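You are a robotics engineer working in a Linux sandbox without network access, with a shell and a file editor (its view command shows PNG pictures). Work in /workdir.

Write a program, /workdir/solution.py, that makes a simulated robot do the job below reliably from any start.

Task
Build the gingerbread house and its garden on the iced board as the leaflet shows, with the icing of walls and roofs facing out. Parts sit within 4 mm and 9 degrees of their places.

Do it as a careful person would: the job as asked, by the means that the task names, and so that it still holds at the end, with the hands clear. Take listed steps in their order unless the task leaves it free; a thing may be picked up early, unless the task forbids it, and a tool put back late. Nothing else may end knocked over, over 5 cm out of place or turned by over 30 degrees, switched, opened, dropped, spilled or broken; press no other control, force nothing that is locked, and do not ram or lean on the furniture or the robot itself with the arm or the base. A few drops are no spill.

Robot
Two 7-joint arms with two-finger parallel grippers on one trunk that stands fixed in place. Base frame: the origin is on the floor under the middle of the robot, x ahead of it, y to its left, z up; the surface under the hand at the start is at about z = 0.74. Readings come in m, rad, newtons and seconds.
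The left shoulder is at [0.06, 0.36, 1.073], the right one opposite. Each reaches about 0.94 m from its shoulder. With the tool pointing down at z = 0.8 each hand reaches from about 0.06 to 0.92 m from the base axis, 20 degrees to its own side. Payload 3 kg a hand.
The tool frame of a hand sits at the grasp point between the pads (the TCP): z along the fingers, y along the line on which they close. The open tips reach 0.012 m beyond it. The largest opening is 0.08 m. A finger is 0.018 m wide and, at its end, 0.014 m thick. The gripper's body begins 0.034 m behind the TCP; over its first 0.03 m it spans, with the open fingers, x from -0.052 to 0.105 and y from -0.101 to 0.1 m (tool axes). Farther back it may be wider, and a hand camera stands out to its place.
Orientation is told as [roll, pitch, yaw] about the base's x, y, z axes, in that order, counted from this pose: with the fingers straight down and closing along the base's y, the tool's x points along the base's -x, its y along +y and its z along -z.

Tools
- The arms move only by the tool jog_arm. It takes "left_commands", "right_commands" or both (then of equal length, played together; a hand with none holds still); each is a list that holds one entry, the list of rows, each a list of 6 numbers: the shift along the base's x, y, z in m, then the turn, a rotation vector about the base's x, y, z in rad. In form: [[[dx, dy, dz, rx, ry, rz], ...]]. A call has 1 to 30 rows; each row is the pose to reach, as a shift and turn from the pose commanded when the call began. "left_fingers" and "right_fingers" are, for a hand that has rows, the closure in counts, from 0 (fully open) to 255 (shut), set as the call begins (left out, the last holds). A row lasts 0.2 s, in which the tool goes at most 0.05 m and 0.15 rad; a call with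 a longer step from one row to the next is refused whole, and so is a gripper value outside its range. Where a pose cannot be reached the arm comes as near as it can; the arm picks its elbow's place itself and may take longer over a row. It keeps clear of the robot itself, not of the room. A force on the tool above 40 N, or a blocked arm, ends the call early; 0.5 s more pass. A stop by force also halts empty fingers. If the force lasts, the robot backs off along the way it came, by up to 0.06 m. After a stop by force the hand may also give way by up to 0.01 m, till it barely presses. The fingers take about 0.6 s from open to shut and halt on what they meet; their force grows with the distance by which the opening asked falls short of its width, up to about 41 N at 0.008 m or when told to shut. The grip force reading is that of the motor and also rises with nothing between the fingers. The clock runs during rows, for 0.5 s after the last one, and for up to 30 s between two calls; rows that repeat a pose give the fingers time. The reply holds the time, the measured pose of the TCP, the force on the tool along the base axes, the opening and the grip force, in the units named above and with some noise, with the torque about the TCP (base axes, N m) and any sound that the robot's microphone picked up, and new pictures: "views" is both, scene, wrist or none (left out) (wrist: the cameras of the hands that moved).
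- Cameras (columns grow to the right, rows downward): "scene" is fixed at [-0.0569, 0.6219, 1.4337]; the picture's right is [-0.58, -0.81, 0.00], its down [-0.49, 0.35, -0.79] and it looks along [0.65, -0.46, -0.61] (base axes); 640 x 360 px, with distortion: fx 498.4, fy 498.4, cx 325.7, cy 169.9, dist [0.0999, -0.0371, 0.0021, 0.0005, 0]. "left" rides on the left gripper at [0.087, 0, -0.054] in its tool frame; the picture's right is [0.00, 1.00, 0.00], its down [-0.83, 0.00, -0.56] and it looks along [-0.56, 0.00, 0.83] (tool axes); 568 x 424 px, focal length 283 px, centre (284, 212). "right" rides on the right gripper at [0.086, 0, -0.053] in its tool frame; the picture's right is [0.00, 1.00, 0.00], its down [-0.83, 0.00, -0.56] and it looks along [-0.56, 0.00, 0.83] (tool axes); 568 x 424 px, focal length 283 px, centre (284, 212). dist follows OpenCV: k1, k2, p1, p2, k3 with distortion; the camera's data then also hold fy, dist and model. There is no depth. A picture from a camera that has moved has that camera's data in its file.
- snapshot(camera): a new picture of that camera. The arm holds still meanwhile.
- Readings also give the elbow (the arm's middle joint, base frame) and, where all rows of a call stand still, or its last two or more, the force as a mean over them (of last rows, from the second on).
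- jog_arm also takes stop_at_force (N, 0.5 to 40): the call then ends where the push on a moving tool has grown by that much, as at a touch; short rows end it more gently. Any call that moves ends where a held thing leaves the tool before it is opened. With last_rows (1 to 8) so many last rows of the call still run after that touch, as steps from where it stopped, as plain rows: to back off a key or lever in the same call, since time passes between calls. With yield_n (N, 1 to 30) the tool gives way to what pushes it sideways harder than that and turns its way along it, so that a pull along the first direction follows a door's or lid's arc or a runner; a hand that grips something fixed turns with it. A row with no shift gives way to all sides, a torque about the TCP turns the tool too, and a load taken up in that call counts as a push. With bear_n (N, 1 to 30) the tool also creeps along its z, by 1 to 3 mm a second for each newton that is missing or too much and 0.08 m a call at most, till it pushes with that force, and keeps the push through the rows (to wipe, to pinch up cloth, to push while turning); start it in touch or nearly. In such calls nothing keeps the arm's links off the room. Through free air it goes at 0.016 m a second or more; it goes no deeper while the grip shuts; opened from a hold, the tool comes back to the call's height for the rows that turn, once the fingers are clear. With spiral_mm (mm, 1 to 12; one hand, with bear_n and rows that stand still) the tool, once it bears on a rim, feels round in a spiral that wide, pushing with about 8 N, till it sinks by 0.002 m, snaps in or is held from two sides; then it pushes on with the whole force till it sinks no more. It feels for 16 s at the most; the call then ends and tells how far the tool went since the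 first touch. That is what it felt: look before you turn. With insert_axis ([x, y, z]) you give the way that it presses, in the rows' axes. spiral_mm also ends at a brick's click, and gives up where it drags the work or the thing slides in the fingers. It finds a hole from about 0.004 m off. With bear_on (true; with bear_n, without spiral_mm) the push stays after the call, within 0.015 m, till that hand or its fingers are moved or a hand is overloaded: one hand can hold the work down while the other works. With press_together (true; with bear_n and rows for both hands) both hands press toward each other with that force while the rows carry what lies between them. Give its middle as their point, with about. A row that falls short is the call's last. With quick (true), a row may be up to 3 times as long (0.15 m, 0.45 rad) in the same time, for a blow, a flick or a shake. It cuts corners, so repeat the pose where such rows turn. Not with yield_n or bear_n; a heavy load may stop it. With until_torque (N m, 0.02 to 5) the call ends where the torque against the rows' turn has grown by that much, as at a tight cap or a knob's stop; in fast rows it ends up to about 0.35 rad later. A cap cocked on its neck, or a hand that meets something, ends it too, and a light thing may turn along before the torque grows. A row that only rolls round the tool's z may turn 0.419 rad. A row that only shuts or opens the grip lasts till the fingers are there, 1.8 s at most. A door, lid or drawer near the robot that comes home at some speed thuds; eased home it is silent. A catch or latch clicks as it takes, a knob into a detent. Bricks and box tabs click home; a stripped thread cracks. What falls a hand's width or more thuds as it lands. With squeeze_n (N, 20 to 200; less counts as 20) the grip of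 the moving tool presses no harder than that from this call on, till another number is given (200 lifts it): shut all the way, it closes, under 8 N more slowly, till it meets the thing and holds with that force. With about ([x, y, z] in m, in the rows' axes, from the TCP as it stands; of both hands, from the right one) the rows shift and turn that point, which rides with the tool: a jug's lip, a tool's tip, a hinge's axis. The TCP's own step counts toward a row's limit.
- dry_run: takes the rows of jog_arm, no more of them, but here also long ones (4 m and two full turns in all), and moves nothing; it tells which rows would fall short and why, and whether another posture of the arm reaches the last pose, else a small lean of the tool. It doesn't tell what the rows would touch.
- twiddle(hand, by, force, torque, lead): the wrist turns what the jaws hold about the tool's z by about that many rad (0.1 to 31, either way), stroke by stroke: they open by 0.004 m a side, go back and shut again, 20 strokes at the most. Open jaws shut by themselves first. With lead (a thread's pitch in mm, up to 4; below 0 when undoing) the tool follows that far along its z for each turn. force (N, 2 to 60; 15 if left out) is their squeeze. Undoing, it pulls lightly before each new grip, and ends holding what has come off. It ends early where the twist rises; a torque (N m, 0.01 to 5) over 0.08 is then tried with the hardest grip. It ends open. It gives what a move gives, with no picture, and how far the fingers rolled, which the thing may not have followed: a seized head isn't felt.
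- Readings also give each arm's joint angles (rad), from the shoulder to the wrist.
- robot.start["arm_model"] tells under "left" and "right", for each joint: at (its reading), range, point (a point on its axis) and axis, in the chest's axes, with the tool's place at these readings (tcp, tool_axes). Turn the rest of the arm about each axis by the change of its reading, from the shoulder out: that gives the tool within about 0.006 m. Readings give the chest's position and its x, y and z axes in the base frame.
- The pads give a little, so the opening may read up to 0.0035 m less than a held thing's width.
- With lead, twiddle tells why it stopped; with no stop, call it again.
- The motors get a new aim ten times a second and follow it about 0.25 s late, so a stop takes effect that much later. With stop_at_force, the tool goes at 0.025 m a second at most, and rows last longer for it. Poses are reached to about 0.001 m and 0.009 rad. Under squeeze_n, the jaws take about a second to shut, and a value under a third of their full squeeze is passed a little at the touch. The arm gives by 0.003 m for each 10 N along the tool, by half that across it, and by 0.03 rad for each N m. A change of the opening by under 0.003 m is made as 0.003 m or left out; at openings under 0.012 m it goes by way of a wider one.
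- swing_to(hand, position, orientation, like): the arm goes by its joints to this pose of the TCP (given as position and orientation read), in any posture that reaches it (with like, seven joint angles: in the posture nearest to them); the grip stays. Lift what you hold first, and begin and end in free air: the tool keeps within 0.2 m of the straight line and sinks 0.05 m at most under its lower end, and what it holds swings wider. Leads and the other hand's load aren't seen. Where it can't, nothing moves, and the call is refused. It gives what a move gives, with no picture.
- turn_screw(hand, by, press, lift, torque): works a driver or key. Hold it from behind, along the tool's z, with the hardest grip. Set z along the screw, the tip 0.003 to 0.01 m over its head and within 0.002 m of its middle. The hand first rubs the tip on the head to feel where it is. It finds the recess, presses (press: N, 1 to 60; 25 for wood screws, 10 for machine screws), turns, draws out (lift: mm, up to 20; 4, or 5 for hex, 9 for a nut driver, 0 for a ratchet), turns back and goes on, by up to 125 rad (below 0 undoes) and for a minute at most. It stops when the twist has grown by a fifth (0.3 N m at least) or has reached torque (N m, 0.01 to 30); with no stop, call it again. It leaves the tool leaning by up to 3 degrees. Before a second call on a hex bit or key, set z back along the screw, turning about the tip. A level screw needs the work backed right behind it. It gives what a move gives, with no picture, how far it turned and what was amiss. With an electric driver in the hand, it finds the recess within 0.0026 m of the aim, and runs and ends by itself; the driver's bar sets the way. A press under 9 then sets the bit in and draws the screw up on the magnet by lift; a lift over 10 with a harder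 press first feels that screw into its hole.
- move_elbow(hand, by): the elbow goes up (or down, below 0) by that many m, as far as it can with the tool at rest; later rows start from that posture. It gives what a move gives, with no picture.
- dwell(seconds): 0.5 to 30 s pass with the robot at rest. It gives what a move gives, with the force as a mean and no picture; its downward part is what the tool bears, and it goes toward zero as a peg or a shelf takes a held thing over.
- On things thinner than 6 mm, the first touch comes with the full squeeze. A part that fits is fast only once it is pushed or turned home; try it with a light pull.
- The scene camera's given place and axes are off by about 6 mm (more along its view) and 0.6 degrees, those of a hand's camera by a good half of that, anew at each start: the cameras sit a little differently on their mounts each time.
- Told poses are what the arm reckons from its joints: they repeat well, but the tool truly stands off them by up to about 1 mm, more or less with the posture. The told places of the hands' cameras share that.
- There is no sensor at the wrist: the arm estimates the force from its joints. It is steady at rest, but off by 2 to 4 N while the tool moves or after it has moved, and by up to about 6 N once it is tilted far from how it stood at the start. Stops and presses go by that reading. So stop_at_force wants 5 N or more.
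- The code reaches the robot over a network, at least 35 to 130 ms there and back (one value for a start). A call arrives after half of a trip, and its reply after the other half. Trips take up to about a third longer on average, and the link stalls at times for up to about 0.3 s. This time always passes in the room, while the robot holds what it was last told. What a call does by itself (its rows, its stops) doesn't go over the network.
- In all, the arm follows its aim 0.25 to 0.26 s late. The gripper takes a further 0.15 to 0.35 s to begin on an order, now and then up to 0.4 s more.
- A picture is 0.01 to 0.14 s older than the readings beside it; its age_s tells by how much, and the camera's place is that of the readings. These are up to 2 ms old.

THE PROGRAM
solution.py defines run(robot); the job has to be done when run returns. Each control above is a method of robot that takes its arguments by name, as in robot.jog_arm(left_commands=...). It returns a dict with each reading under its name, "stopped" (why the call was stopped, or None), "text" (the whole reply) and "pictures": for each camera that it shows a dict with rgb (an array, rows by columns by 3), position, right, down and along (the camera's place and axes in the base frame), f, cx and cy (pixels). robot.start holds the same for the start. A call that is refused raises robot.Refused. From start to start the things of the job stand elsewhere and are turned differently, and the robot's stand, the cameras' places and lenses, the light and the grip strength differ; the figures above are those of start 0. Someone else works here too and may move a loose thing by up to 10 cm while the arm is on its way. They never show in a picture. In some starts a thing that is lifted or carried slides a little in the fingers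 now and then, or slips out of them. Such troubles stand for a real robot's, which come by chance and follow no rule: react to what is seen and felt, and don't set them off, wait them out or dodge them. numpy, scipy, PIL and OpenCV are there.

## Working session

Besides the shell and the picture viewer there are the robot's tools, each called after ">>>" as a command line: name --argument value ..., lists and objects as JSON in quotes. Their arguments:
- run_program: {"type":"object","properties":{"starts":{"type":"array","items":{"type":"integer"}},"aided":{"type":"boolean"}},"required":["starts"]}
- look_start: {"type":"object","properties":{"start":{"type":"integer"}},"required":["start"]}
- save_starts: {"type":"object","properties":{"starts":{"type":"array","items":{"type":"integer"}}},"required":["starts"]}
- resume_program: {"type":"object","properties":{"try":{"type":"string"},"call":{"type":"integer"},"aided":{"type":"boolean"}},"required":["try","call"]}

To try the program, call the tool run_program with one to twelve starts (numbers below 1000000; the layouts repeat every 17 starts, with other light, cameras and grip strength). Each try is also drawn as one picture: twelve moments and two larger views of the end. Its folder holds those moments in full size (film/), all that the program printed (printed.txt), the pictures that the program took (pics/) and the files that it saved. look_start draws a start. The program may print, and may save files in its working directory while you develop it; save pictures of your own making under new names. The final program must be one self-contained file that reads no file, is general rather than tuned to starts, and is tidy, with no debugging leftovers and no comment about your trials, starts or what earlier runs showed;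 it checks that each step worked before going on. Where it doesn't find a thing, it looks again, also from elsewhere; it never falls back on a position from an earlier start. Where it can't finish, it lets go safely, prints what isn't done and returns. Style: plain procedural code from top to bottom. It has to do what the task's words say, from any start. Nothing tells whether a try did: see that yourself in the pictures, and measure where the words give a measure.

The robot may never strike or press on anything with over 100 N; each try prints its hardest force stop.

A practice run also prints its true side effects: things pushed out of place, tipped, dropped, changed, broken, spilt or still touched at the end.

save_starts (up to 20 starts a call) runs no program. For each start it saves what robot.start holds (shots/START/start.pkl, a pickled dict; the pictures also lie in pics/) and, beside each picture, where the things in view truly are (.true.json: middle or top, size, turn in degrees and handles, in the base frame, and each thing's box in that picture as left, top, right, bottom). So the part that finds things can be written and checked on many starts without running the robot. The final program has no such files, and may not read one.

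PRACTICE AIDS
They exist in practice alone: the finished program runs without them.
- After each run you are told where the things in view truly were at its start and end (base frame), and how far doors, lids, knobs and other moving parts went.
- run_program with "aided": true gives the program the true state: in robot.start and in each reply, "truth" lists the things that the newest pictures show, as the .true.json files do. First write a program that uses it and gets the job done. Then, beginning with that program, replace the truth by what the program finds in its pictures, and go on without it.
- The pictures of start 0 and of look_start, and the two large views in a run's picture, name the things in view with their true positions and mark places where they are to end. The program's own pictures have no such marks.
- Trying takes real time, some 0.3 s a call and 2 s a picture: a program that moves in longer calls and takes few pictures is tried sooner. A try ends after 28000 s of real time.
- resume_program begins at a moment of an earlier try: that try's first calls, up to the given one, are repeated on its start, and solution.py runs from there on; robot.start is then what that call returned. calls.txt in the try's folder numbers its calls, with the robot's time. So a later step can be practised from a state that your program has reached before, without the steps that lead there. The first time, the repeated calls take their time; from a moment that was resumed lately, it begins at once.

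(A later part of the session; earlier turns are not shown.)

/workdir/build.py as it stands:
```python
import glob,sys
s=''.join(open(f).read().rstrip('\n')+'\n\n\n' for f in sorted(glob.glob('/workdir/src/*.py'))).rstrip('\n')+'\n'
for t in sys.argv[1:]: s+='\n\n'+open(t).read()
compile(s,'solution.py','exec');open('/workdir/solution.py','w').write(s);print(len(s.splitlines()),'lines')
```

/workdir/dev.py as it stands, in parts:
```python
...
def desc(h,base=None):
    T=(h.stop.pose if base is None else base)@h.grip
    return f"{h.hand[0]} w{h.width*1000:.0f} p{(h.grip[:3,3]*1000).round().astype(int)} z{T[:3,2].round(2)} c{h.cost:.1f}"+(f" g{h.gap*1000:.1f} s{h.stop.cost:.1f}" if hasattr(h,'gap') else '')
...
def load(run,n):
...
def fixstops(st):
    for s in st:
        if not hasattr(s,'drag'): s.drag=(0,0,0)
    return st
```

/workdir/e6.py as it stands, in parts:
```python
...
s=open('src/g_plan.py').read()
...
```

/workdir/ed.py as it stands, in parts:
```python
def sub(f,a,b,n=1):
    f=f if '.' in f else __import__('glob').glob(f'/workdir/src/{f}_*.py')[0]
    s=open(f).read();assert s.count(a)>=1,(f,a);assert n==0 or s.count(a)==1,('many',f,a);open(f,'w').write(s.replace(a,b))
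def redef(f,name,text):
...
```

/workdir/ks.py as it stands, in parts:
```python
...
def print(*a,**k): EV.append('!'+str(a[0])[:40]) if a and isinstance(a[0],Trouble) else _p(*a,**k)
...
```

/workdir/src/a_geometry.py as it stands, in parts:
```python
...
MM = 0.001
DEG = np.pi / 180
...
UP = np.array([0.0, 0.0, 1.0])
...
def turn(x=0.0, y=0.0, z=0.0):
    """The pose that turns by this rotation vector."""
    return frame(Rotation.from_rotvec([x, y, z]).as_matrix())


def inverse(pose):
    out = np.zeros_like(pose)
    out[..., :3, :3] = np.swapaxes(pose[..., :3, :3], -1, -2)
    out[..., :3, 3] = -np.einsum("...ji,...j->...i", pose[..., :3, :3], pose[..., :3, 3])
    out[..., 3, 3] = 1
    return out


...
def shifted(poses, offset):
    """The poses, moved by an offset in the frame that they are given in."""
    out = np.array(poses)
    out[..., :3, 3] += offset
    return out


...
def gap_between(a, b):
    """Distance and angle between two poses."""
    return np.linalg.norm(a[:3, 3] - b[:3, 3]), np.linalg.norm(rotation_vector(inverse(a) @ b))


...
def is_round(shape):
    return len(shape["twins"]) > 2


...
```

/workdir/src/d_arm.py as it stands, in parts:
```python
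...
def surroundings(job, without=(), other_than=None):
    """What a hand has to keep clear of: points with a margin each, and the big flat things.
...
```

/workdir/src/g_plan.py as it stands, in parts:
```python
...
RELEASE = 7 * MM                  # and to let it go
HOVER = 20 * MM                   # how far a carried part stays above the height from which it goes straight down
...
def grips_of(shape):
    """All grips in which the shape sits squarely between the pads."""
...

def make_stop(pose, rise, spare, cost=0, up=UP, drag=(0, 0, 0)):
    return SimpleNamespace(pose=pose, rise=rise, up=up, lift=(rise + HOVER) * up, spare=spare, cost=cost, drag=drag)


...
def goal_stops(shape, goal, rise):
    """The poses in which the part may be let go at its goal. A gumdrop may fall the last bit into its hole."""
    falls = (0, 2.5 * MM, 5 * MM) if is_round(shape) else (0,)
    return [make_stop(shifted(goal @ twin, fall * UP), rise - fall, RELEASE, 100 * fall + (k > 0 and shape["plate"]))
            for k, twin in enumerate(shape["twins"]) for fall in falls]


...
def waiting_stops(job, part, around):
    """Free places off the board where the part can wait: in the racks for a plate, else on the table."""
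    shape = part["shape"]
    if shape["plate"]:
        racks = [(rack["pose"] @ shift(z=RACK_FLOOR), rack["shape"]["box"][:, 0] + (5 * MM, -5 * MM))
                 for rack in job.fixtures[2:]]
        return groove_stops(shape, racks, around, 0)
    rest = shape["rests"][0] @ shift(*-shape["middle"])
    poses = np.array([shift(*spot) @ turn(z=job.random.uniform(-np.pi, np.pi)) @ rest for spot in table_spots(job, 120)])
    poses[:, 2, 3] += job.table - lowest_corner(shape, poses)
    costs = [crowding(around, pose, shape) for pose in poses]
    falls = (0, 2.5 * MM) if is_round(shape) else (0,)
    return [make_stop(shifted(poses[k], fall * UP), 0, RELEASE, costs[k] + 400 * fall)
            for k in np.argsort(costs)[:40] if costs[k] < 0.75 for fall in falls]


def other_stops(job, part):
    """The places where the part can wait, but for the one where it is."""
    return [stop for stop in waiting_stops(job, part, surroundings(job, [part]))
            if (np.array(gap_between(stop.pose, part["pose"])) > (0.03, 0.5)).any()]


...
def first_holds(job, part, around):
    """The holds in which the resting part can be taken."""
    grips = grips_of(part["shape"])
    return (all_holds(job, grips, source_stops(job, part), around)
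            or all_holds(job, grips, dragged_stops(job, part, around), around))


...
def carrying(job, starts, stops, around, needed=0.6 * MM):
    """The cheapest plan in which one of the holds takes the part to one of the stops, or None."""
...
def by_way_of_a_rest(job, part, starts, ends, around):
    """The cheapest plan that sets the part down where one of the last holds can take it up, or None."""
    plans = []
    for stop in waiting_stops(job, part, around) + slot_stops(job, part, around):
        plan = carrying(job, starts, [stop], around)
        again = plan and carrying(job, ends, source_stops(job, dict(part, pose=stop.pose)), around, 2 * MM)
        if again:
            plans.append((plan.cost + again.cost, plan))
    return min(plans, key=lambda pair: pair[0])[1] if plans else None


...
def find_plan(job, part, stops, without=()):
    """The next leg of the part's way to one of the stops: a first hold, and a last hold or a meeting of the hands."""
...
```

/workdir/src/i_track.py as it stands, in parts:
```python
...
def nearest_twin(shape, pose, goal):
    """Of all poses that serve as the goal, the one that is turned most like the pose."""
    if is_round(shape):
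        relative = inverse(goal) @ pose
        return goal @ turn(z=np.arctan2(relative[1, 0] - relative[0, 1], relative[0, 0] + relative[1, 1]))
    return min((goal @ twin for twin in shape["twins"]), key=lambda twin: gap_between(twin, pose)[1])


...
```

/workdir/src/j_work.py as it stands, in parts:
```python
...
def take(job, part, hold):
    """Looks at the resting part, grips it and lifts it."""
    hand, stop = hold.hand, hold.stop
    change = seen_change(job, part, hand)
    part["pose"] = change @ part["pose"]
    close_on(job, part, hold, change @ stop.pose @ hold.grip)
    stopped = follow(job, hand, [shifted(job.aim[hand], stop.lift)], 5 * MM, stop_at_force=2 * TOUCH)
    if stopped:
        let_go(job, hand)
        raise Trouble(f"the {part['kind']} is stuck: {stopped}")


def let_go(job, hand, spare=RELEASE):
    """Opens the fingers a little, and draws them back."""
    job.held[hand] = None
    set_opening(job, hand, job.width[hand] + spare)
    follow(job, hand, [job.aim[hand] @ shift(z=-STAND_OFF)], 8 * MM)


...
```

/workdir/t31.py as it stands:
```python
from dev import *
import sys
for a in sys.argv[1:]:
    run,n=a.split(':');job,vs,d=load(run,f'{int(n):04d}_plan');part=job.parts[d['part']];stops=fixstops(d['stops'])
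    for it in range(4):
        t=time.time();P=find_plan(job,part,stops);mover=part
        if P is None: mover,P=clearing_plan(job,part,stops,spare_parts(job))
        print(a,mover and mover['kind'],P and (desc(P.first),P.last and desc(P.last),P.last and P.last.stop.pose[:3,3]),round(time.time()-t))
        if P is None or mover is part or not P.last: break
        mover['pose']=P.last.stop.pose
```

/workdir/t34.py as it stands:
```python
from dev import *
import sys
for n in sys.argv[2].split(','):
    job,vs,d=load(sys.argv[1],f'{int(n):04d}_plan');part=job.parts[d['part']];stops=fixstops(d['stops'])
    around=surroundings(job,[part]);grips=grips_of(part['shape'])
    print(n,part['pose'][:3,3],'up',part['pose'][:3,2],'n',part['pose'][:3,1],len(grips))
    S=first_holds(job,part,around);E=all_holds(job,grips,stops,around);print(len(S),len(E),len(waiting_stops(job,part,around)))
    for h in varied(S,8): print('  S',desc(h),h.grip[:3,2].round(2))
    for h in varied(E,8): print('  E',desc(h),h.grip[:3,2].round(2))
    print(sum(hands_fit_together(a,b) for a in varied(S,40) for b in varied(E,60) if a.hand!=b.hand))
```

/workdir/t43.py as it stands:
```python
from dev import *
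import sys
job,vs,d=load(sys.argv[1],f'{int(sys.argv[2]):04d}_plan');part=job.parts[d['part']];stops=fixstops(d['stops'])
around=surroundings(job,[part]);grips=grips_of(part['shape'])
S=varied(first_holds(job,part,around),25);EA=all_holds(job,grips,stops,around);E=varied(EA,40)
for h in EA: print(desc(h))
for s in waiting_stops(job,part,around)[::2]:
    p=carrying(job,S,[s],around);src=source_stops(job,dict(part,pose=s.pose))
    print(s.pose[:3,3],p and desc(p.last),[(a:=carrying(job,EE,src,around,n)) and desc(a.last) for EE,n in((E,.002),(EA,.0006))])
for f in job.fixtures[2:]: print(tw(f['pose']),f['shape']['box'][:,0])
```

```bash
cd /workdir && export OMP_NUM_THREADS=1 OPENBLAS_NUM_THREADS=1 && python build.py && cat dev.py | head -60 && python t34.py 019_start134 717 && python t43.py 019_start134 717 | head -60
```

```text
2640 lines
import glob,pickle,time,json
for f in sorted(glob.glob('/workdir/src/*.py')): exec(compile(open(f).read(),f,'exec'))
np.set_printoptions(suppress=True,linewidth=170,precision=3)
def mk(pic,bal=np.ones(3),M=np.eye(4)): return with_known(make_view(pic,bal),[])
def ld(f): return pickle.load(open(f,'rb'))
def truthpose(t):
    n=t['name'].replace('gingerbread ','');c=np.array(t['centre']);y=t['yaw']*DEG
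    if n=='roof': return n,shift(c[0],c[1],0.743)@turn(z=y+90*DEG)@turn(x=-90*DEG)@shift(z=-0.031)
    if n=='gumdrop': return 'red gumdrop',shift(c[0],c[1],0.74)
    return n,shift(c[0],c[1],t['foot_top_z'][0])@turn(z=y)
def overlay(v,items,k=3,crop=None,creases=False,pad=25):
    im=cv2.resize(np.clip(v['image'],0,255).astype(np.uint8),None,fx=k,fy=k,interpolation=cv2.INTER_CUBIC);al=[]
    for sh,T in items:
        e=visible_edges(sh,T,v,creases);px=project(v,carry(T,e['rows'][:,:3]));al.append(px)
        for p,o in zip(px,e['outline']): cv2.circle(im,tuple(np.round((p+0.5)*k-0.5).astype(int)),0 if k<3 else 1,(0,255,255) if o else (255,255,0),-1)
    if crop and sum(map(len,al)):
        al=np.vstack(al);a=np.maximum(al.min(0)-pad,0).astype(int)*k;b=(al.max(0)+pad).astype(int)*k;im=im[a[1]:b[1],a[0]:b[0]]
    return im[::-1,::-1]
def sheet(ims,name,W=1700):
    rows=[];cur=[];w=0
    for im in ims:
        if cur and w+im.shape[1]>W: rows.append(cur);cur=[];w=0
        cur.append(im);w+=im.shape[1]
    rows.append(cur);out=np.zeros((sum(max(i.shape[0] for i in r) for r in rows),max(sum(i.shape[1] for i in r) for r in rows),3),np.uint8);y=0
    for r in rows:
        x=0
        for im in r: out[y:y+im.shape[0],x:x+im.shape[1]]=im;x+=im.shape[1]
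        y+=max(i.shape[0] for i in r)
    cv2.imwrite(f'/workdir/pics/{name}.png',out[...,::-1])
ML=from_twist(np.array([2.1,-1.8,3.9,-1.4,1.2,-0.6])/1000);MR=from_twist(np.array([1.1,-4.9,6.4,-3.7,2.4,1.3])/1000)
def v9(n,h):
    d=ld(f'runs/009_start59/{n}.pkl');return mk(d['pic'],[1/1.06,1,1/.965] if h=='l' else [1,1,1],ML if h=='l' else MR),d
def tool(r,h): return frame(Rotation.from_euler('xyz',r[h+'_orientation']).as_matrix()@np.diag([-1.,1,-1]),r[h+'_position'])
def truths(s):
    out=[]
    for f in glob.glob(f'/workdir/shots/{s%17}/pics/*.true.json'):
        for t in json.load(open(f))['things']:
            if not any(t['name']==o['name'] and t['centre']==o['centre'] for o in out): out.append(t)
    return out
def survey(s):
    d=ld(sorted(glob.glob(f'/workdir/runs/*_start{s}/survey.pkl'))[-1])
    full=lambda v: dict(v,**{k:x for k,x in make_view(v['picture'],d['balance'][v['hand']]).items() if k in('image','maps')})
    job=SimpleNamespace(robot=None,reading=d['reading'],table=d['board'][2,3]-BOARD_HEIGHT,board=dict(shape=BOARD,pose=d['board']),parts=[],held=dict.fromkeys(HANDS),in_hand={},random=np.random.default_rng(1),arms=d['arms'],mount=d['mount'],balance=d['balance'],lens=d['lens'])
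    job.bias={h:np.zeros(3) for h in HANDS};job.offset=dict(job.bias);job.fixtures=[job.board];job.aim={h:tool_pose(job,h) for h in HANDS}
    return job,[full(v) for v in d['close']],[full(v) for v in d['views']]
def img(v,k=1): return cv2.resize(np.clip(v['image'],0,255).astype(np.uint8)[::-1,::-1],None,fx=k,fy=k,interpolation=cv2.INTER_AREA)
def scene(s):
    job,c,v=survey(s);F=ld(f'found{s}.pkl');job.fixtures.append(dict(shape=LEAFLET,pose=F[-1][1],margin=3*MM))
    job.parts=[dict(kind=k,shape=SHAPES[k],pose=settled(job,SHAPES[k],T)) for k,T in F[:-1]];job.fixtures+=racks_under(job,job.parts)
    job.setbacks={h:[] for h in HANDS};job.stands=[];job.width={}
    return job
def desc(h,base=None):
    T=(h.stop.pose if base is None else base)@h.grip
    return f"{h.hand[0]} w{h.width*1000:.0f} p{(h.grip[:3,3]*1000).round().astype(int)} z{T[:3,2].round(2)} c{h.cost:.1f}"+(f" g{h.gap*1000:.1f} s{h.stop.cost:.1f}" if hasattr(h,'gap') else '')
def upto(s,n):
    job=scene(s)
    for i,st in enumerate(STEPS):
        goal=job.board['pose']@st['pose']
        part=min([p for p in job.parts if p['kind']==st['kind'] and 'done' not in p],key=lambda p:np.linalg.norm((p['pose']-goal)[:3,3]-(0,np.sign(st['pose'][1,3]),0)))
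        if part['shape']['plate']: job.stands.append(shift(*part['pose'][:2,3],job.table+RACK_FLOOR)@turn(z=np.arctan2(part['pose'][1,0],part['pose'][0,0])))
717 [0.6   0.391 0.748] up [-0.852 -0.523 -0.   ] n [-0. -0.  1.] 720
66 110 80
  S l w17 p[ 0  5 14] z[ 0.  0. -1.] c1.4 g2.5 s0.0 [ 0. -1.  0.]
  S l w17 p[ 0 -5 14] z[ 0.  0. -1.] c1.4 g2.5 s0.0 [-0.  1. -0.]
  S l w17 p[ 0  5 14] z[ 0.  0. -1.] c1.4 g2.5 s0.0 [ 0. -1.  0.]
  S l w17 p[ 0 -5 14] z[ 0.  0. -1.] c1.4 g2.5 s0.0 [-0.  1. -0.]
  S l w17 p[ 0 -7 16] z[-0.43 -0.26 -0.87] c1.7 g1.7 s0.0 [0.   0.87 0.5 ]
  S l w17 p[ 0  7 16] z[-0.43 -0.26 -0.87] c1.7 g1.7 s0.0 [ 0.   -0.87  0.5 ]
  S l w17 p[ 0  7 14] z[ 0.6   0.37 -0.71] c2.7 g1.8 s0.0 [ 0.   -0.71 -0.71]
  S l w17 p[ 0 -7 14] z[ 0.6   0.37 -0.71] c2.7 g1.8 s0.0 [-0.    0.71 -0.71]
  E l w17 p[ 0 -2 22] z[ 0.41  0.29 -0.87] c1.8 g5.3 s0.5 [-0.    0.5  -0.87]
  E l w17 p[ 0  2 22] z[ 0.41  0.29 -0.87] c1.8 g5.3 s0.5 [ 0.   -0.5  -0.87]
  E l w17 p[ 0 -2 25] z[ 0.7   0.51 -0.5 ] c2.0 g3.8 s0.0 [-0.    0.87 -0.5 ]
  E l w17 p[ 0  2 25] z[ 0.7   0.51 -0.5 ] c2.0 g3.8 s0.0 [ 0.   -0.87 -0.5 ]
  E l w17 p[ 0  0 23] z[ 0.  0. -1.] c2.1 g4.0 s0.0 [ 0. -0. -1.]
  E l w17 p[ 0  0 23] z[ 0.  0. -1.] c2.1 g4.0 s0.0 [ 0. -0. -1.]
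  E l w17 p[ 0 -2 22] z[ 0.41  0.29 -0.87] c2.6 g5.3 s0.5 [-0.    0.5  -0.87]
  E l w17 p[ 0  2 22] z[ 0.41  0.29 -0.87] c2.6 g5.3 s0.5 [ 0.   -0.5  -0.87]
  E r w17 p[ 0  0 23] z[ 0.  0. -1.] c1.1 g4.0 s0.0 [ 0. -0. -1.]
  E r w17 p[ 0  0 23] z[ 0.  0. -1.] c1.1 g4.0 s0.0 [ 0. -0. -1.]
  E r w17 p[ 0  2 25] z[ 0.48 -0.15 -0.87] c1.7 g5.7 s0.2 [-0.    0.5  -0.87]
  E r w17 p[ 0 -2 25] z[ 0.48 -0.15 -0.87] c1.7 g5.7 s0.2 [ 0.   -0.5  -0.87]
  E r w17 p[ 0  0 19] z[ 0.  0. -1.] c1.2 g5.5 s0.5 [ 0. -0. -1.]
  E r w17 p[ 0  0 19] z[ 0.  0. -1.] c1.2 g5.5 s0.5 [ 0. -0. -1.]
  E r w17 p[ 0  0 19] z[ 0.  0. -1.] c1.2 g5.0 s0.5 [ 0. -0. -1.]
  E r w17 p[ 0  0 19] z[ 0.  0. -1.] c1.2 g5.0 s0.5 [ 0. -0. -1.]
0
l w17 p[ 0  2 25] z[ 0.41  0.29 -0.87] c1.9 g5.2 s0.2
l w17 p[ 0 -2 25] z[ 0.41  0.29 -0.87] c1.9 g5.2 s0.2
l w17 p[ 0  0 25] z[ 0.57  0.42 -0.71] c1.9 g5.8 s0.2
l w17 p[ 0  0 25] z[ 0.57  0.42 -0.71] c1.9 g5.8 s0.2
l w17 p[ 0 -2 25] z[ 0.7   0.51 -0.5 ] c2.0 g3.8 s0.0
l w17 p[ 0  2 25] z[ 0.7   0.51 -0.5 ] c2.0 g3.8 s0.0
l w17 p[ 0  2 22] z[ 0.41  0.29 -0.87] c1.8 g5.3 s0.5
l w17 p[ 0 -2 22] z[ 0.41  0.29 -0.87] c1.8 g5.3 s0.5
l w17 p[ 0 -2 21] z[ 0.41  0.29 -0.87] c2.0 g4.2 s0.5
l w17 p[ 0  2 21] z[ 0.41  0.29 -0.87] c2.0 g4.2 s0.5
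l w17 p[ 0 -3 21] z[ 0.57  0.42 -0.71] c1.9 g4.4 s0.5
l w17 p[ 0  3 21] z[ 0.57  0.42 -0.71] c1.9 g4.4 s0.5
l w17 p[ 0  0 21] z[ 0.57  0.42 -0.71] c2.0 g4.3 s0.5
l w17 p[ 0  0 21] z[ 0.57  0.42 -0.71] c2.0 g4.3 s0.5
l w17 p[ 0 -4 20] z[ 0.7   0.51 -0.5 ] c2.2 g4.2 s0.5
l w17 p[ 0  4 20] z[ 0.7   0.51 -0.5 ] c2.2 g4.2 s0.5
l w17 p[ 0 -2 21] z[ 0.7   0.51 -0.5 ] c2.2 g4.8 s0.5
l w17 p[ 0  2 21] z[ 0.7   0.51 -0.5 ] c2.2 g4.8 s0.5
l w17 p[ 0 -7 20] z[ 0.41  0.29 -0.87] c2.4 g3.2 s0.5
l w17 p[ 0  7 20] z[ 0.41  0.29 -0.87] c2.4 g3.2 s0.5
l w17 p[ 0 -1 19] z[ 0.41  0.29 -0.87] c2.1 g2.3 s0.5
l w17 p[ 0  0 19] z[ 0.41  0.29 -0.87] c2.1 g2.3 s0.5
l w17 p[ 0  2 18] z[ 0.41  0.29 -0.87] c2.4 g1.3 s0.5
l w17 p[ 0 -2 18] z[ 0.41  0.29 -0.87] c2.4 g1.3 s0.5
l w17 p[ 0  7 18] z[ 0.57  0.42 -0.71] c3.0 g1.2 s0.5
l w17 p[ 0 -7 18] z[ 0.57  0.42 -0.71] c3.0 g1.2 s0.5
l w17 p[ 0  1 19] z[ 0.57  0.42 -0.71] c2.2 g1.9 s0.5
l w17 p[ 0 -1 19] z[ 0.57  0.42 -0.71] c2.2 g1.9 s0.5
l w17 p[ 0  0 23] z[ 0.  0. -1.] c2.1 g4.0 s0.0
l w17 p[ 0  0 23] z[ 0.  0. -1.] c2.1 g4.0 s0.0
l w17 p[ 0  5 23] z[ 0.  0. -1.] c2.3 g4.5 s0.0
l w17 p[ 0 -5 23] z[ 0.  0. -1.] c2.3 g4.5 s0.0
l w17 p[ 0 -1 19] z[ 0.7   0.51 -0.5 ] c2.3 g2.5 s0.5
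l w17 p[ 0  1 19] z[ 0.7   0.51 -0.5 ] c2.3 g2.5 s0.5
l w17 p[ 0  2 25] z[ 0.41  0.29 -0.87] c2.6 g5.2 s0.2
l w17 p[ 0 -2 25] z[ 0.41  0.29 -0.87] c2.6 g5.2 s0.2
l w17 p[ 0  0 19] z[ 0.  0. -1.] c2.2 g5.5 s0.5
l w17 p[ 0  0 19] z[ 0.  0. -1.] c2.2 g5.5 s0.5
l w17 p[ 0  0 19] z[ 0.  0. -1.] c2.2 g5.0 s0.5
l w17 p[ 0  0 19] z[ 0.  0. -1.] c2.2 g5.0 s0.5
l w17 p[ 0 -5 19] z[ 0.  0. -1.] c2.5 g5.5 s0.5
l w17 p[ 0  5 19] z[ 0.  0. -1.] c2.5 g5.5 s0.5
l w17 p[ 0  2 21] z[ 0.41  0.29 -0.87] c2.8 g4.2 s0.5
l w17 p[ 0 -2 21] z[ 0.41  0.29 -0.87] c2.8 g4.2 s0.5
l w17 p[ 0  0 15] z[ 0.  0. -1.] c2.7 g1.5 s0.5
l w17 p[ 0  0 15] z[ 0.  0. -1.] c2.7 g1.5 s0.5
l w17 p[ 0  0 15] z[ 0.  0. -1.] c2.7 g1.5 s0.5
l w17 p[ 0  0 15] z[ 0.  0. -1.] c2.7 g1.5 s0.5
l w17 p[ 0  4 24] z[ 0.25  0.08 -0.97] c3.0 g3.7 s0.0
l w17 p[ 0 -4 24] z[ 0.25  0.08 -0.97] c3.0 g3.7 s0.0
l w17 p[ 0 -1 22] z[ 0.25  0.08 -0.97] c2.8 g4.4 s0.2
l w17 p[ 0  1 22] z[ 0.25  0.08 -0.97] c2.8 g4.4 s0.2
l w17 p[ 0 -6 22] z[ 0.15 -0.21 -0.97] c3.8 g1.0 s0.0
l w17 p[ 0  6 22] z[ 0.15 -0.21 -0.97] c3.8 g1.0 s0.0
l w17 p[ 0 -6 22] z[ 0.25  0.08 -0.97] c3.3 g3.6 s0.2
l w17 p[ 0  6 22] z[ 0.25  0.08 -0.97] c3.3 g3.6 s0.2
l w17 p[ 0 -2 22] z[ 0.41  0.29 -0.87] c2.6 g5.3 s0.5
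l w17 p[ 0  2 22] z[ 0.41  0.29 -0.87] c2.6 g5.3 s0.5
l w17 p[ 0  0 19] z[ 0.41  0.29 -0.87] c2.9 g2.3 s0.5
l w17 p[ 0 -1 19] z[ 0.41  0.29 -0.87] c2.9 g2.3 s0.5Exception ignored on flushing sys.stdout:
BrokenPipeError: [Errno 32] Broken pipe
```

```bash
cd /workdir && export OMP_NUM_THREADS=1 OPENBLAS_NUM_THREADS=1 && cat > t45.py <<'E'
from dev import *
import sys
job,vs,d=load(sys.argv[1],f'{int(sys.argv[2]):04d}_plan');part=job.parts[d['part']];stops=fixstops(d['stops'])
around=surroundings(job,[part]);grips=grips_of(part['shape'])
S=first_holds(job,part,around)
seen=set()
for h in S:
    k=desc(h)
    if k not in seen: print(k,h.grip[:3,2].round(2))
    seen.add(k)
W=waiting_stops(job,part,around)
print(len(W),[(round(w.cost,2)) for w in W[:10]])
p=carrying(job,S,W,around);print(p and (desc(p.first),desc(p.last)))
print(find_plan(job,part,stops))
E
python t45.py 019_start134 717
```

```text
l w17 p[ 0 -6 12] z[-0.22 -0.14 -0.97] c1.7 g2.1 s0.0 [0.   0.97 0.26]
l w17 p[ 0  6 12] z[-0.22 -0.14 -0.97] c1.7 g2.1 s0.0 [ 0.   -0.97  0.26]
l w17 p[ 0 -6 18] z[-0.22 -0.14 -0.97] c1.5 g2.1 s0.0 [0.   0.97 0.26]
l w17 p[ 0  6 18] z[-0.22 -0.14 -0.97] c1.5 g2.1 s0.0 [ 0.   -0.97  0.26]
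l w17 p[ 0 -6 22] z[-0.22 -0.14 -0.97] c1.8 g2.1 s0.0 [0.   0.97 0.26]
l w17 p[ 0  6 22] z[-0.22 -0.14 -0.97] c1.8 g2.1 s0.0 [ 0.   -0.97  0.26]
l w17 p[ 0 -7 10] z[-0.43 -0.26 -0.87] c1.9 g1.7 s0.0 [0.   0.87 0.5 ]
l w17 p[ 0  7 10] z[-0.43 -0.26 -0.87] c1.9 g1.7 s0.0 [ 0.   -0.87  0.5 ]
l w17 p[ 0 -7 16] z[-0.43 -0.26 -0.87] c1.7 g1.7 s0.0 [0.   0.87 0.5 ]
l w17 p[ 0  7 16] z[-0.43 -0.26 -0.87] c1.7 g1.7 s0.0 [ 0.   -0.87  0.5 ]
l w17 p[ 0  7 20] z[-0.43 -0.26 -0.87] c2.0 g1.7 s0.0 [ 0.   -0.87  0.5 ]
l w17 p[ 0 -7 20] z[-0.43 -0.26 -0.87] c2.0 g1.7 s0.0 [0.   0.87 0.5 ]
l w17 p[ 0 -7  8] z[-0.6  -0.37 -0.71] c2.0 g1.8 s0.0 [0.   0.71 0.71]
l w17 p[0 7 8] z[-0.6  -0.37 -0.71] c2.0 g1.8 s0.0 [ 0.   -0.71  0.71]
l w17 p[ 0 -7 14] z[-0.6  -0.37 -0.71] c1.8 g1.8 s0.0 [0.   0.71 0.71]
l w17 p[ 0  7 14] z[-0.6  -0.37 -0.71] c1.8 g1.8 s0.0 [ 0.   -0.71  0.71]
l w17 p[ 0 -7 18] z[-0.6  -0.37 -0.71] c2.1 g1.8 s0.0 [0.   0.71 0.71]
l w17 p[ 0  7 18] z[-0.6  -0.37 -0.71] c2.1 g1.8 s0.0 [ 0.   -0.71  0.71]
l w17 p[0 5 3] z[ 0.  0. -1.] c1.7 g3.0 s0.0 [ 0. -1.  0.]
l w17 p[ 0 -5  3] z[ 0.  0. -1.] c1.7 g3.0 s0.0 [-0.  1. -0.]
l w17 p[ 0 -5  8] z[ 0.  0. -1.] c1.6 g2.5 s0.0 [-0.  1. -0.]
l w17 p[0 5 8] z[ 0.  0. -1.] c1.6 g2.5 s0.0 [ 0. -1.  0.]
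l w17 p[ 0 -5  9] z[ 0.  0. -1.] c1.6 g3.0 s0.0 [-0.  1. -0.]
l w17 p[0 5 9] z[ 0.  0. -1.] c1.6 g3.0 s0.0 [ 0. -1.  0.]
l w17 p[ 0  5 13] z[ 0.  0. -1.] c1.8 g3.0 s0.0 [ 0. -1.  0.]
l w17 p[ 0  5 13] z[ 0.  0. -1.] c1.7 g3.0 s0.0 [ 0. -1.  0.]
l w17 p[ 0 -5 13] z[ 0.  0. -1.] c1.7 g3.0 s0.0 [-0.  1. -0.]
l w17 p[ 0 -5 13] z[ 0.  0. -1.] c1.8 g3.0 s0.0 [-0.  1. -0.]
l w17 p[ 0  5 14] z[ 0.  0. -1.] c1.4 g2.5 s0.0 [ 0. -1.  0.]
l w17 p[ 0 -5 14] z[ 0.  0. -1.] c1.4 g2.5 s0.0 [-0.  1. -0.]
l w17 p[ 0 -5 18] z[ 0.  0. -1.] c1.7 g2.5 s0.0 [-0.  1. -0.]
l w17 p[ 0  5 18] z[ 0.  0. -1.] c1.7 g2.5 s0.0 [ 0. -1.  0.]
l w17 p[ 0 -5 19] z[ 0.  0. -1.] c1.6 g3.0 s0.0 [-0.  1. -0.]
l w17 p[ 0  5 19] z[ 0.  0. -1.] c1.6 g3.0 s0.0 [ 0. -1.  0.]
l w17 p[ 0  5 23] z[ 0.  0. -1.] c1.9 g3.0 s0.0 [ 0. -1.  0.]
l w17 p[ 0 -5 23] z[ 0.  0. -1.] c1.9 g3.0 s0.0 [-0.  1. -0.]
l w17 p[ 0  7 18] z[ 0.6   0.37 -0.71] c2.9 g1.8 s0.0 [ 0.   -0.71 -0.71]
l w17 p[ 0 -7 18] z[ 0.6   0.37 -0.71] c2.9 g1.8 s0.0 [-0.    0.71 -0.71]
l w17 p[ 0  7 14] z[ 0.6   0.37 -0.71] c2.7 g1.8 s0.0 [ 0.   -0.71 -0.71]
l w17 p[ 0 -7 14] z[ 0.6   0.37 -0.71] c2.7 g1.8 s0.0 [-0.    0.71 -0.71]
l w17 p[ 0 -7  8] z[ 0.6   0.37 -0.71] c2.9 g1.8 s0.0 [-0.    0.71 -0.71]
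l w17 p[0 7 8] z[ 0.6   0.37 -0.71] c2.9 g1.8 s0.0 [ 0.   -0.71 -0.71]
80 [0.0, 1.0, 0.0, 1.0, 0.0, 1.0, 0.0, 1.0, 0.0, 1.0]
None
None
```

```bash
cd /workdir && export OMP_NUM_THREADS=1 OPENBLAS_NUM_THREADS=1 && cat ed.py && cat src/f_search.py | sed -n 1,400p | grep -n "def settled" -A32
```

```text
def sub(f,a,b,n=1):
    f=f if '.' in f else __import__('glob').glob(f'/workdir/src/{f}_*.py')[0]
    s=open(f).read();assert s.count(a)>=1,(f,a);assert n==0 or s.count(a)==1,('many',f,a);open(f,'w').write(s.replace(a,b))
def redef(f,name,text):
    import re
    f=f if '.' in f else __import__('glob').glob(f'/workdir/src/{f}_*.py')[0]
    s=open(f).read();m=re.search(r'^def '+name+r'\(.*?(?=^\S|\Z)',s,re.S|re.M) 
    i=s.index('def '+name+'(') if s.startswith('def '+name+'(') else s.index('\ndef '+name+'(')+1
    m=re.search(r'\n\n\n(?=\S)|\Z',s[i:]);j=i+m.start()
    rest=s[j:] if text.strip() else s[j:].lstrip('\n')
    open(f,'w').write((s[:i]+text.strip('\n')+rest).rstrip('\n')+'\n')
165:def settled(job, shape, pose):
166-    """The pose of a resting part, set level and onto the floor under it where it is nearly so."""
167-    middle = carry(pose, shape["middle"])
168-    axis = np.abs(pose[2, :3]).argmax()
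169-    level = turn(*np.cross(pose[:3, axis] * np.sign(pose[2, axis]), UP))
170-    level = shift(*middle) @ level @ shift(*-middle) @ pose
171-    if np.linalg.norm(carry(level, shape["corners"]) - carry(pose, shape["corners"]), axis=1).max() > 2.5 * MM:
172-        return pose
173-    floors = job.table + np.array([0, BOARD_HEIGHT - SLOT_DEPTH, BOARD_HEIGHT] + [RACK_FLOOR] * shape["plate"])
174-    fall = min(floors - lowest_corner(shape, level[None])[0], key=abs)
175-    return shifted(level, fall * UP * (abs(fall) < 2 * MM))
176-
177-
178-def intrusion(job, shape, pose, without):
179-    """The share of the shape's skin that would lie inside the table or inside other things."""
180-    skin, middle = carry(pose, shape["skin"][::2]), carry(pose, shape["middle"])
181-    inside = skin[:, 2] < job.table - 2.5 * MM
182-    for thing in standing_things(job):
183-        reach = shape["radius"] + thing["shape"]["radius"]
184-        if not among(thing, without) and np.linalg.norm(middle_of(thing) - middle) < reach:
185-            inside |= distance_from(thing["shape"], thing["pose"], skin) < -2 * MM
186-    return inside.mean()
187-
188-
189-def refit(job, shape, pose, views, without=()):
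190-    """Fits a resting part from a rough pose. A fit counts for little where the part has no room, or is barely in sight."""
191-    fit = judged_fit(shape, pose, views, np.repeat([6 * MM, 0.12], 3), (7, 7, 5, 4, 3, 2, 2, 2), credit=0.2)
192-    trust = (1 - 0.8 * step_up(intrusion(job, shape, fit.pose, without), 0.02, 0.1)) * step_up(fit.evidence, 10, 70)
193-    fit.sureness, fit.merit = fit.sureness * trust, fit.merit * trust
194-    return fit
195-
196-
197-def icing_forward(shape, pose, views):
```

```bash
cd /workdir && cat src/i_track.py; cat tail_log.py cfg.py
```

```text
# ---------------------------------------------------------------------------------------------------
# Keeping track of the parts
# ---------------------------------------------------------------------------------------------------

SEATED = 3 * MM, 6 * DEG          # how near its place a part has to be seen
WIDE_LOOKS = [(0.04, 0.33, 0, 45, 0.38), (-0.08, 0.36, 0, 80, 0.33), (0.05, 0.38, 75, 48, 0.35),
              (0.17, 0.33, 10, 80, 0.3), (0.07, 0.33, -75, 48, 0.36)]
WIDER_LOOKS = [(-0.1, 0.12, -20, 75, 0.3), (0.15, 0.12, -30, 65, 0.3), (0.1, 0.55, 40, 60, 0.33),
               (-0.1, 0.55, 40, 75, 0.33), (-0.02, 0.3, 130, 60, 0.3)]


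def middle_of(part):
    return carry(part["pose"], part["shape"]["middle"])


def missing_parts(job):
    return [part for part in job.parts if part["pose"] is None]


def parts_near(job, point, radius):
    return [part for part in resting_parts(job) if np.linalg.norm(middle_of(part) - point) < radius + part["shape"]["radius"]]


def nearest_twin(shape, pose, goal):
    """Of all poses that serve as the goal, the one that is turned most like the pose."""
    if is_round(shape):
        relative = inverse(goal) @ pose
        return goal @ turn(z=np.arctan2(relative[1, 0] - relative[0, 1], relative[0, 0] + relative[1, 1]))
    return min((goal @ twin for twin in shape["twins"]), key=lambda twin: gap_between(twin, pose)[1])


def misfit(shape, pose, goal):
    """How far a part's middle is from where it should be, and by what angle the part is turned."""
    centre = shift(*shape["middle"])
    return gap_between(pose @ centre, nearest_twin(shape, pose, goal) @ centre)


def part_in_place(job, step):
    for part in resting_parts(job):
        if part["kind"] == step["kind"]:
            distance, angle = misfit(part["shape"], part["pose"], job.board["pose"] @ step["pose"])
            if distance < SEATED[0] and angle < SEATED[1]:
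                return part
    return None


def on_board(job, view):
    """The view with its camera set right by the board's edges, and the sag: how that moves the hand's tool."""
    spread = np.repeat([0.5 * MM, 0.001], 3)
    seen = fit_pose(BOARD, job.board["pose"], [in_scene(job, view, [job.board])], spread, (4, 3, 2, 2), view["camera"])[0]
    change, tool = job.board["pose"] @ inverse(seen), view["told_tool"][:3, 3]
    return dict(view, camera=change @ view["camera"], sag=carry(change, tool) - tool)


def look_around(job, point, looks=((-70, 42), (0, 80), (15, 42), (90, 50)), distance=0.24):
    """Views of a point from several sides, by the free hands."""
    views = []
    for hand in [hand for hand in HANDS if not job.held[hand]]:
        if not job.held[OTHER[hand]]:
            park(job, OTHER[hand])
        views += [look_at(job, hand, point, SIDE[hand] * heading * DEG, dip * DEG, distance) for heading, dip in looks]
    return [on_board(job, view) for view in views if view]


def look_over_table(job, looks):
    """Views of the table on both sides of the board."""
    views = []
    for hand in [hand for hand in HANDS if not job.held[hand]]:
        for ahead, out, heading, dip, distance in looks:
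            target = np.r_[job.board["pose"][:2, 3] + (ahead, SIDE[hand] * out), job.table + 0.02]
            views.append(look_at(job, hand, target, SIDE[hand] * heading * DEG, dip * DEG, distance))
        park(job, hand)
    return [view for view in views if view]


def fit_in_place(job, part, views):
    """The fit of a resting part at its pose, in the views that show it best."""
    views = best_views([in_scene(job, view, [part]) for view in views], middle_of(part), 6)
    return max((judged_fit(part["shape"], part["pose"], views, np.repeat([spread * MM, spread * 0.015], 3), reaches)
                for spread, reaches in ((0.3, (2.5, 2, 2)), (1, (4, 3, 2, 2)))), key=lambda fit: fit.sureness)


def glance_over(job, views, doubt=0.12):
    """Notes the places of nearby parts that these views speak against, for a closer look."""
    for part in resting_parts(job):
        close = [view for view in views if np.linalg.norm(view["camera"][:3, 3] - middle_of(part)) < 0.36]
        fit = close and fit_in_place(job, part, close)
        if fit and fit.sureness < doubt and fit.evidence > 60:
            job.doubts += [middle_of(part)] * all(np.linalg.norm(middle_of(part) - place) > 0.08 for place in job.doubts)


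def review(job, part, views, doubt):
    """Checks a resting part in views from all round. It gets a new pose if it has moved, and none if it is gone."""
    shape, pose, stayed = part["shape"], part["pose"], fit_in_place(job, part, views)
    if stayed.sureness > SURE and misfit(shape, stayed.pose, pose)[0] < 1.5 * MM or stayed.evidence < 40:
        return
    starts = [stayed.pose] + [pose @ turn(x=angle * DEG) for angle in (-12, 12) if shape["plate"]]
    moved = max((refit(job, shape, start, stayed.views, [part]) for start in starts), key=lambda fit: fit.merit)
    if moved.sureness > max(SURE, stayed.sureness + 0.2) and moved.evidence > 0.7 * stayed.evidence:
        part["pose"] = settled(job, shape, moved.pose)
    elif stayed.sureness > SURE:
        part["pose"] = settled(job, shape, stayed.pose)
    elif stayed.sureness < doubt:
        part["pose"] = None


def search_near(job, point, views):
    """Looks for missing parts around a point, in views of it, and checks the other parts there."""
    hints = []
    for doubt, needed in ((0.1, SURE), (0.25, LIKELY)):
        for part in parts_near(job, point, 0.15):
            review(job, part, views, doubt)
        hints = search_missing(job, views, point, np.array([0.16, 0.16, 0.16]), needed)
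    return hints


def find_parts(job, places=()):
    """Looks at the places, and then farther afield, till no part is missing."""
    places, looks = list(places), [WIDE_LOOKS, WIDER_LOOKS]
    for _ in range(10):
        if places:
            place = places.pop(0)
            hints = search_near(job, place, look_around(job, place))
            places += [hint for hint in hints if np.linalg.norm(hint - place) > 0.05][:1]
        elif looks and missing_parts(job):
            job.overview += look_over_table(job, looks.pop(0))
            places = search_table(job)
        if not missing_parts(job):
            break
    job.overview = []


def search_table(job):
    return search_missing(job, job.overview, job.board["pose"][:3, 3] + (0.03, 0, 0), np.array([0.3, 0.7, 0.1]), SURE)


def survey(job):
    """Finds the board, the leaflet, the racks and all parts. The plates in the racks help to calibrate the cameras."""
    close = find_board(job)
    wide = look_over_table(job, WIDE_LOOKS)
    job.leaflet.update(pose=find_leaflet(job, close + wide[::len(WIDE_LOOKS)]), margin=3 * MM)
    job.overview = wide + close[::3]
    search_table(job)
    job.fixtures += racks_under(job, job.parts)
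    calibrate(job, close + wide, [job.board] + [part for part in job.parts if is_racked(job, part)], (4, 3, 3, 2, 2, 2))
    for part in resting_parts(job):
        part["pose"] = settled(job, part["shape"], part["pose"])
    if missing_parts(job):
        find_parts(job, search_table(job))
    job.fixtures[2:] = racks_under(job, job.parts)
    job.overview = []
import pickle,time,traceback,json
np.set_printoptions(suppress=True,linewidth=200,precision=2)
LOG=open('log.txt','w');CNT=[0];JOB=[None];ONLY=globals().get('ONLY',99);SAVE=globals().get('SAVE',True)
def log(*a):
    j=JOB[0];print(f"[{CNT[0]} {j.reading['t'] if j else 0:.0f}s]",*a,file=LOG,flush=True)
def slim(v): return {k:x for k,x in v.items() if k not in('image','maps','depth','known','gains','edges')}
def state(job):
    return dict(parts=[(p['kind'],p['pose']) for p in job.parts],held={h:[i for i,p in enumerate(job.parts) if p is job.held[h]] for h in HANDS},in_hand=dict(job.in_hand),width=dict(job.width),board=job.board and job.board['pose'],table=job.table,
      leaflet=job.leaflet and job.leaflet['pose'],racks=[(f['pose'],f['shape']['box']) for f in job.fixtures[2:]],mount=job.mount,offset=job.offset,bias=job.bias,sag=dict(job.sag),balance=job.balance,lens=job.lens,arms=job.arms,aim=dict(job.aim),setbacks=job.setbacks,
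      reading={k:v for k,v in job.reading.items() if k!='pictures'},calls=CNT[0])
def dump(name,job,views=(),**k):
    if SAVE:
        vs=[]
        for v in views:
            v=slim(v);p=dict(v['picture']);p['rgb']=cv2.imencode('.jpg',p['rgb'][...,::-1],[1,97,cv2.IMWRITE_JPEG_SAMPLING_FACTOR,cv2.IMWRITE_JPEG_SAMPLING_FACTOR_444])[1];v['picture']=p;vs.append(v)
        pickle.dump(dict(state(job),views=vs,**k),open(f'd{CNT[0]:04d}_{name}.pkl','wb'))
def tw(T): t=to_twist(T);return f"{(t[:3]*1000).round(1)}{np.degrees(t[3:]).round(1)}"
def rel(a,b): return f"{((a[:3,3]-b[:3,3])*1000).round(1)}{np.degrees(rotation_vector(a@inverse(b))).round(1)}"
def tru(job,part,pose):
    T=[t for t in job.reading.get('truth') or [] if part['kind'].split()[-1] in t['name']]
    if not T: return ''
    c=carry(pose,part['shape']['corners']);c=(c.min(0)+c.max(0))/2;t=min(T,key=lambda t:np.linalg.norm(c-t['centre']))
    return f" TRUE{((np.array(t['centre'])-c)*1000).round(1)} yaw{t['yaw']} tilt{t['tilt']}"
def desc(h,base=None):
    T=(h.stop.pose if base is None else base)@h.grip if base is not None or hasattr(h,'stop') else h.grip
    return f"{h.hand[0]} w{h.width*1000:.0f} p{(h.grip[:3,3]*1000).round().astype(int)} z{T[:3,2].round(2)} c{h.cost:.1f}"+(f" g{h.gap*1000:.1f} s{h.stop.cost:.1f}" if hasattr(h,'gap') else '')
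def wrap(name,before=None,after=None):
    f=globals()[name]
    def g(*a,**k):
        c=before(*a,**k) if before else None;t0=time.process_time()
        r=f(*a,**k)
        if after: after(r,time.process_time()-t0,*a,**k)
        return r
    globals()[name]=g
class Spy:
    def __init__(s,r): s.r=r;s.start=r.start;s.Refused=r.Refused
    def __getattr__(s,n):
        def f(**k):
            CNT[0]+=1;r=getattr(s.r,n)(**k)
            if n=='jog_arm' and r['stopped']:
                h='left' if 'left_commands' in k else 'right';log('  STOP',h,r['stopped'][:70],'F',r[h+'_ft_force'],'at',r[h+'_position'])
            return r
        return f
GOAL=[None]
wrap('find_plan',None,lambda P,t,job,part,stops,without=():log("  try without",[p["kind"] for p in without],bool(P)) if without else (dump('plan',job,part=[i for i,p in enumerate(job.parts) if p is part][0],stops=stops),log('PLAN',part['kind'],f'{t:.0f}s',P and (desc(P.first)+' > '+(desc(P.last)+(' GOAL' if any(P.last.stop is s for s in stops) else ' REST') if P.last else 'MEET '+desc(P.taker,P.meeting)+str(P.meeting[:3,3]))))))
wrap('pushing_plan',None,lambda P,t,job,part:log('PUSH',part['kind'],f'{t:.0f}s',P and (P.hand,P.opening,tw(P.start),P.stroke*1000)))
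wrap('rough_plan',None,lambda P,t,job,part:log('ROUGH',part['kind'],f'{t:.0f}s',P and desc(P.first)))
wrap('set_down',lambda job,hand:log('SETDOWN',hand))
wrap('glance_over',None,lambda r,t,job,*a:job.doubts and log('  DOUBTS',job.doubts,f'{t:.0f}s'))
wrap('put',lambda job,part,hold:GOAL.__setitem__(0,hold.stop.pose))
wrap('watch',None,lambda r,t,job,hold,*a:log('  watch',job.watching and tw(job.watching[1]@job.lens[job.watching[0]])))
def _hb(job,hand,views): PRE[0]=shifted(tool_pose(job,hand),job.sag[hand])@job.in_hand[hand]
def _held(r,t,job,hand,views):
    p=job.held[hand];fit=TR[0];dump('held',job,views,hand=hand,fit=fit.pose,start=PRE[0])
    g=GOAL[0] if GOAL[0] is not None else fit.pose
    log(f"  held s{fit.sureness:.2f} n{fit.evidence} {TR[1]} ch",rel(fit.pose,PRE[0]),'goal',rel(fit.pose,nearest_twin(p['shape'],fit.pose,g)),tru(job,p,fit.pose))
PRE=[None];TR=[None,None,None];ALL=[]
wrap('fit_held',_hb,_held)
def _tr(r,t,job,shape,pose,*a): TR[:]=r,('stay' if r is ALL[0] else f'MOVED from {ALL[0].sureness:.2f}')+f'/{len(ALL)}',pose;LAST[0]=(r,pose)
wrap('tracked_fit',lambda *a:ALL.clear(),_tr)
LAST=[None]
wrap('judged_fit',None,lambda r,t,shape,pose,*a,**k:(LAST.__setitem__(0,(r,pose)),ALL.append(r) if len(ALL)<30 else 0))
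def _tv(v,t,job,hand): VIEWS.append(v);del VIEWS[:-2]
VIEWS=[];wrap('take_view',None,_tv)
def _co(job,part,hold,tool):
    r,p=LAST[0];dump('grip',job,VIEWS[-1:],fit=r.pose,start=p,kind=part['kind']);log(f"  grip s{r.sureness:.2f} c{r.colour:.1f} n{r.evidence} {TR[1]}",rel(r.pose,p),tru(job,part,r.pose))
wrap('close_on',_co,lambda r,t,job,part,hold,tool:log('  opening',job.reading[hold.hand+'_opening'],'F',job.reading[hold.hand+'_ft_force']))
def _cp(r,t,job,part,hand):
    dump('placed',job,VIEWS);log('  PLACED',part['kind'],f's{TR[0].sureness:.2f} n{TR[0].evidence} {TR[1]}',part['pose'] is not None and (rel(part['pose'],nearest_twin(part['shape'],part['pose'],GOAL[0]))+tru(job,part,part['pose'])))
wrap('check_placed',None,_cp)
_review=review
def review(job,part,views,doubt):
    old=part['pose'];_review(job,part,views,doubt)
    if part['pose'] is not old: log('  REVIEW',part['kind'],'lost' if part['pose'] is None else rel(part['pose'],old),f"s{LAST[0][0].sureness:.2f}")
wrap('search_near',lambda job,point,views:dump('near',job,views,point=point),lambda r,t,job,point,views:log('  NEAR',point,f'{t:.0f}s missing',[p['kind'] for p in missing_parts(job)],len(r)))
wrap('search_table',lambda job:dump('table',job,job.overview),lambda r,t,job:log('  TABLE',f'{t:.0f}s missing',[p['kind'] for p in missing_parts(job)],len(r)))
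wrap('calibrate',lambda job,views,things,r:len(things)>1 and dump('calib',job,views),lambda r,t,job,views,things,re:log('  CALIB',f'{r:.2f} {t:.0f}s',tw(things[0]['pose']),[(tw(job.mount[h]),(job.offset[h]*1000).round(1),(job.bias[h]*1000).round(1)) for h in HANDS]))
wrap('search',None,lambda r,t,job,shape,*a:log('    search',[k for k in SHAPES if SHAPES[k] is shape][0],r and f"s{r.sureness:.2f} {tw(r.pose)}") if job.fixtures[2:] and not job.overview or r is None or r.sureness<.6 else None)
_init=Trouble.__init__
def _ti(s,*a):
    _init(s,*a);log('TROUBLE',*a,LAST[0] and f"s{LAST[0][0].sureness:.2f} n{LAST[0][0].evidence}")
    if JOB[0].board: dump('trouble',JOB[0],VIEWS,fit=LAST[0] and LAST[0][0].pose)
Trouble.__init__=_ti
wrap('new_job',None,lambda job,t,robot:JOB.__setitem__(0,job))
T0=time.time()
def _wo(job,step):
    if STEPS.index(step)>=ONLY if False else [s['name'] for s in STEPS].index(step['name'])>=ONLY: raise SystemError('only')
    if time.time()-T0>globals().get('CAP',9999): log('CAP');raise SystemError('cap')
    log('STEP',step['name'])
wrap('work_on',_wo)
_run=run
def run(robot):
    t0=time.time()
    try: _run(Spy(robot))
    except SystemError: pass
    except Exception: log(traceback.format_exc());print(traceback.format_exc()[-600:])
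    job=JOB[0];dump('end',job);print(f'{CNT[0]} calls {time.time()-t0:.0f}s real {time.process_time():.0f}s cpu {__import__("resource").getrusage(0).ru_maxrss>>10}MB')
    if job.board:
        for st in STEPS:
            ps=[p for p in job.parts if p['kind']==st['kind'] and p['pose'] is not None];g=job.board['pose']@st['pose']
            if ps: p=min(ps,key=lambda p:misfit(p['shape'],p['pose'],g)[0]);log('END',st['name'],rel(p['pose'],nearest_twin(p['shape'],p['pose'],g)))
CAP=4500
```

```bash
cd /workdir && export OMP_NUM_THREADS=1 OPENBLAS_NUM_THREADS=1 && cp -r src bak/src6 && grep -n "def fixstops" -A6 dev.py; cat > e10.py <<'E'
from ed import *
redef('g','make_stop','''
def make_stop(rest, rise, spare, cost=0, up=UP, drag=(0, 0, 0), fall=0, lean=0):
    """A stop. A part may be let go a little over the pose in which it comes to rest, and leaning."""
    return SimpleNamespace(pose=shifted(rest, fall * UP) @ turn(x=lean), rest=rest, rise=rise, up=up,
                           lift=(rise + HOVER) * up, spare=spare, cost=cost, drag=drag)
''')
sub('g','''make_stop(shifted(goal @ twin, fall * UP), rise - fall, RELEASE, 100 * fall + (k > 0 and shape["plate"]))''',
'''make_stop(goal @ twin, rise - fall, RELEASE, 100 * fall + (k > 0 and shape["plate"]), fall=fall)''')
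sub('g','''    falls = (0, 2.5 * MM) if is_round(shape) else (0,)
    return [make_stop(shifted(poses[k], fall * UP), 0, RELEASE, costs[k] + 400 * fall)
            for k in np.argsort(costs)[:40] if costs[k] < 0.75 for fall in falls]''',
'''    releases = [(0, 0)] + [(3.2 * MM, lean * DEG) for lean in (-20, 20) if is_round(shape)]
    return [make_stop(poses[k], 0, RELEASE, costs[k] + 400 * fall, fall=fall, lean=lean)
            for k in np.argsort(costs)[:40] if costs[k] < 0.75 for fall, lean in releases]''')
sub('g','''    """Free places off the board where the part can wait: in the racks for a plate, else on the table."""''',
'''    """Free places off the board where the part can wait: in the racks for a plate, else on the table.

    A gumdrop that was taken lying can't be turned quite upright over the table. It is let go leaning, and rights itself."""''')
sub('g','dict(part, pose=stop.pose)','dict(part, pose=stop.rest)')
sub('g','gap_between(stop.pose, part["pose"])','gap_between(stop.rest, part["pose"])')
sub('j','''            let_go(job, hand)
            return
''','''            let_go(job, hand)
            part["pose"] = part["pose"] @ inverse(nearest_twin(shape, part["pose"], stop.pose)) @ stop.rest
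            return
''')
E
python e10.py; grep -n "def fixstops" -B1 -A4 dev.py
```

```text
77:def fixstops(st):
78-    for s in st:
79-        if not hasattr(s,'drag'): s.drag=(0,0,0)
80-    return st
76-def rel(a,b): return f"{((a[:3,3]-b[:3,3])*1000).round(1)}{np.degrees(rotation_vector(a@inverse(b))).round(1)}"
77:def fixstops(st):
78-    for s in st:
79-        if not hasattr(s,'drag'): s.drag=(0,0,0)
80-    return st
```

```bash
cd /workdir && export OMP_NUM_THREADS=1 OPENBLAS_NUM_THREADS=1 && python - <<'E'
from ed import *
sub('j','''part["pose"] @ inverse(nearest_twin(shape, part["pose"], stop.pose)) @ stop.rest''','''stop.rest @ inverse(stop.pose) @ part["pose"]''')
sub('dev.py',"s.drag=(0,0,0)\n","s.drag=(0,0,0)\n        if not hasattr(s,'rest'): s.rest=s.pose\n")
E
python t31.py 019_start134:717 019_start134:801 019_start124:558 & (python ks.py 0 12 gumdrop > o1.txt; cat o1.txt); wait
```

```text
019_start134:717 yellow gumdrop ('l w17 p[ 0  7 14] z[ 0.6   0.37 -0.71] c2.7 g1.8 s0.0', 'l w17 p[ 0  7 14] z[ 0.42 -0.08 -0.91] c4.3 g5.5 s1.4', array([ 0.632, -0.229,  0.743])) 18
019_start134:801 yellow gumdrop ('l w17 p[ 0  7 14] z[-0.26  0.66 -0.71] c1.9 g1.8 s0.0', 'l w17 p[ 0  7 14] z[ 0.42 -0.08 -0.91] c3.4 g5.5 s1.4', array([ 0.632, -0.229,  0.743])) 17
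019_start124:558 None None 71
Still running in the background as job /tmp/bash_jobs.1000/facb6cc66879 (pid 5850).
```

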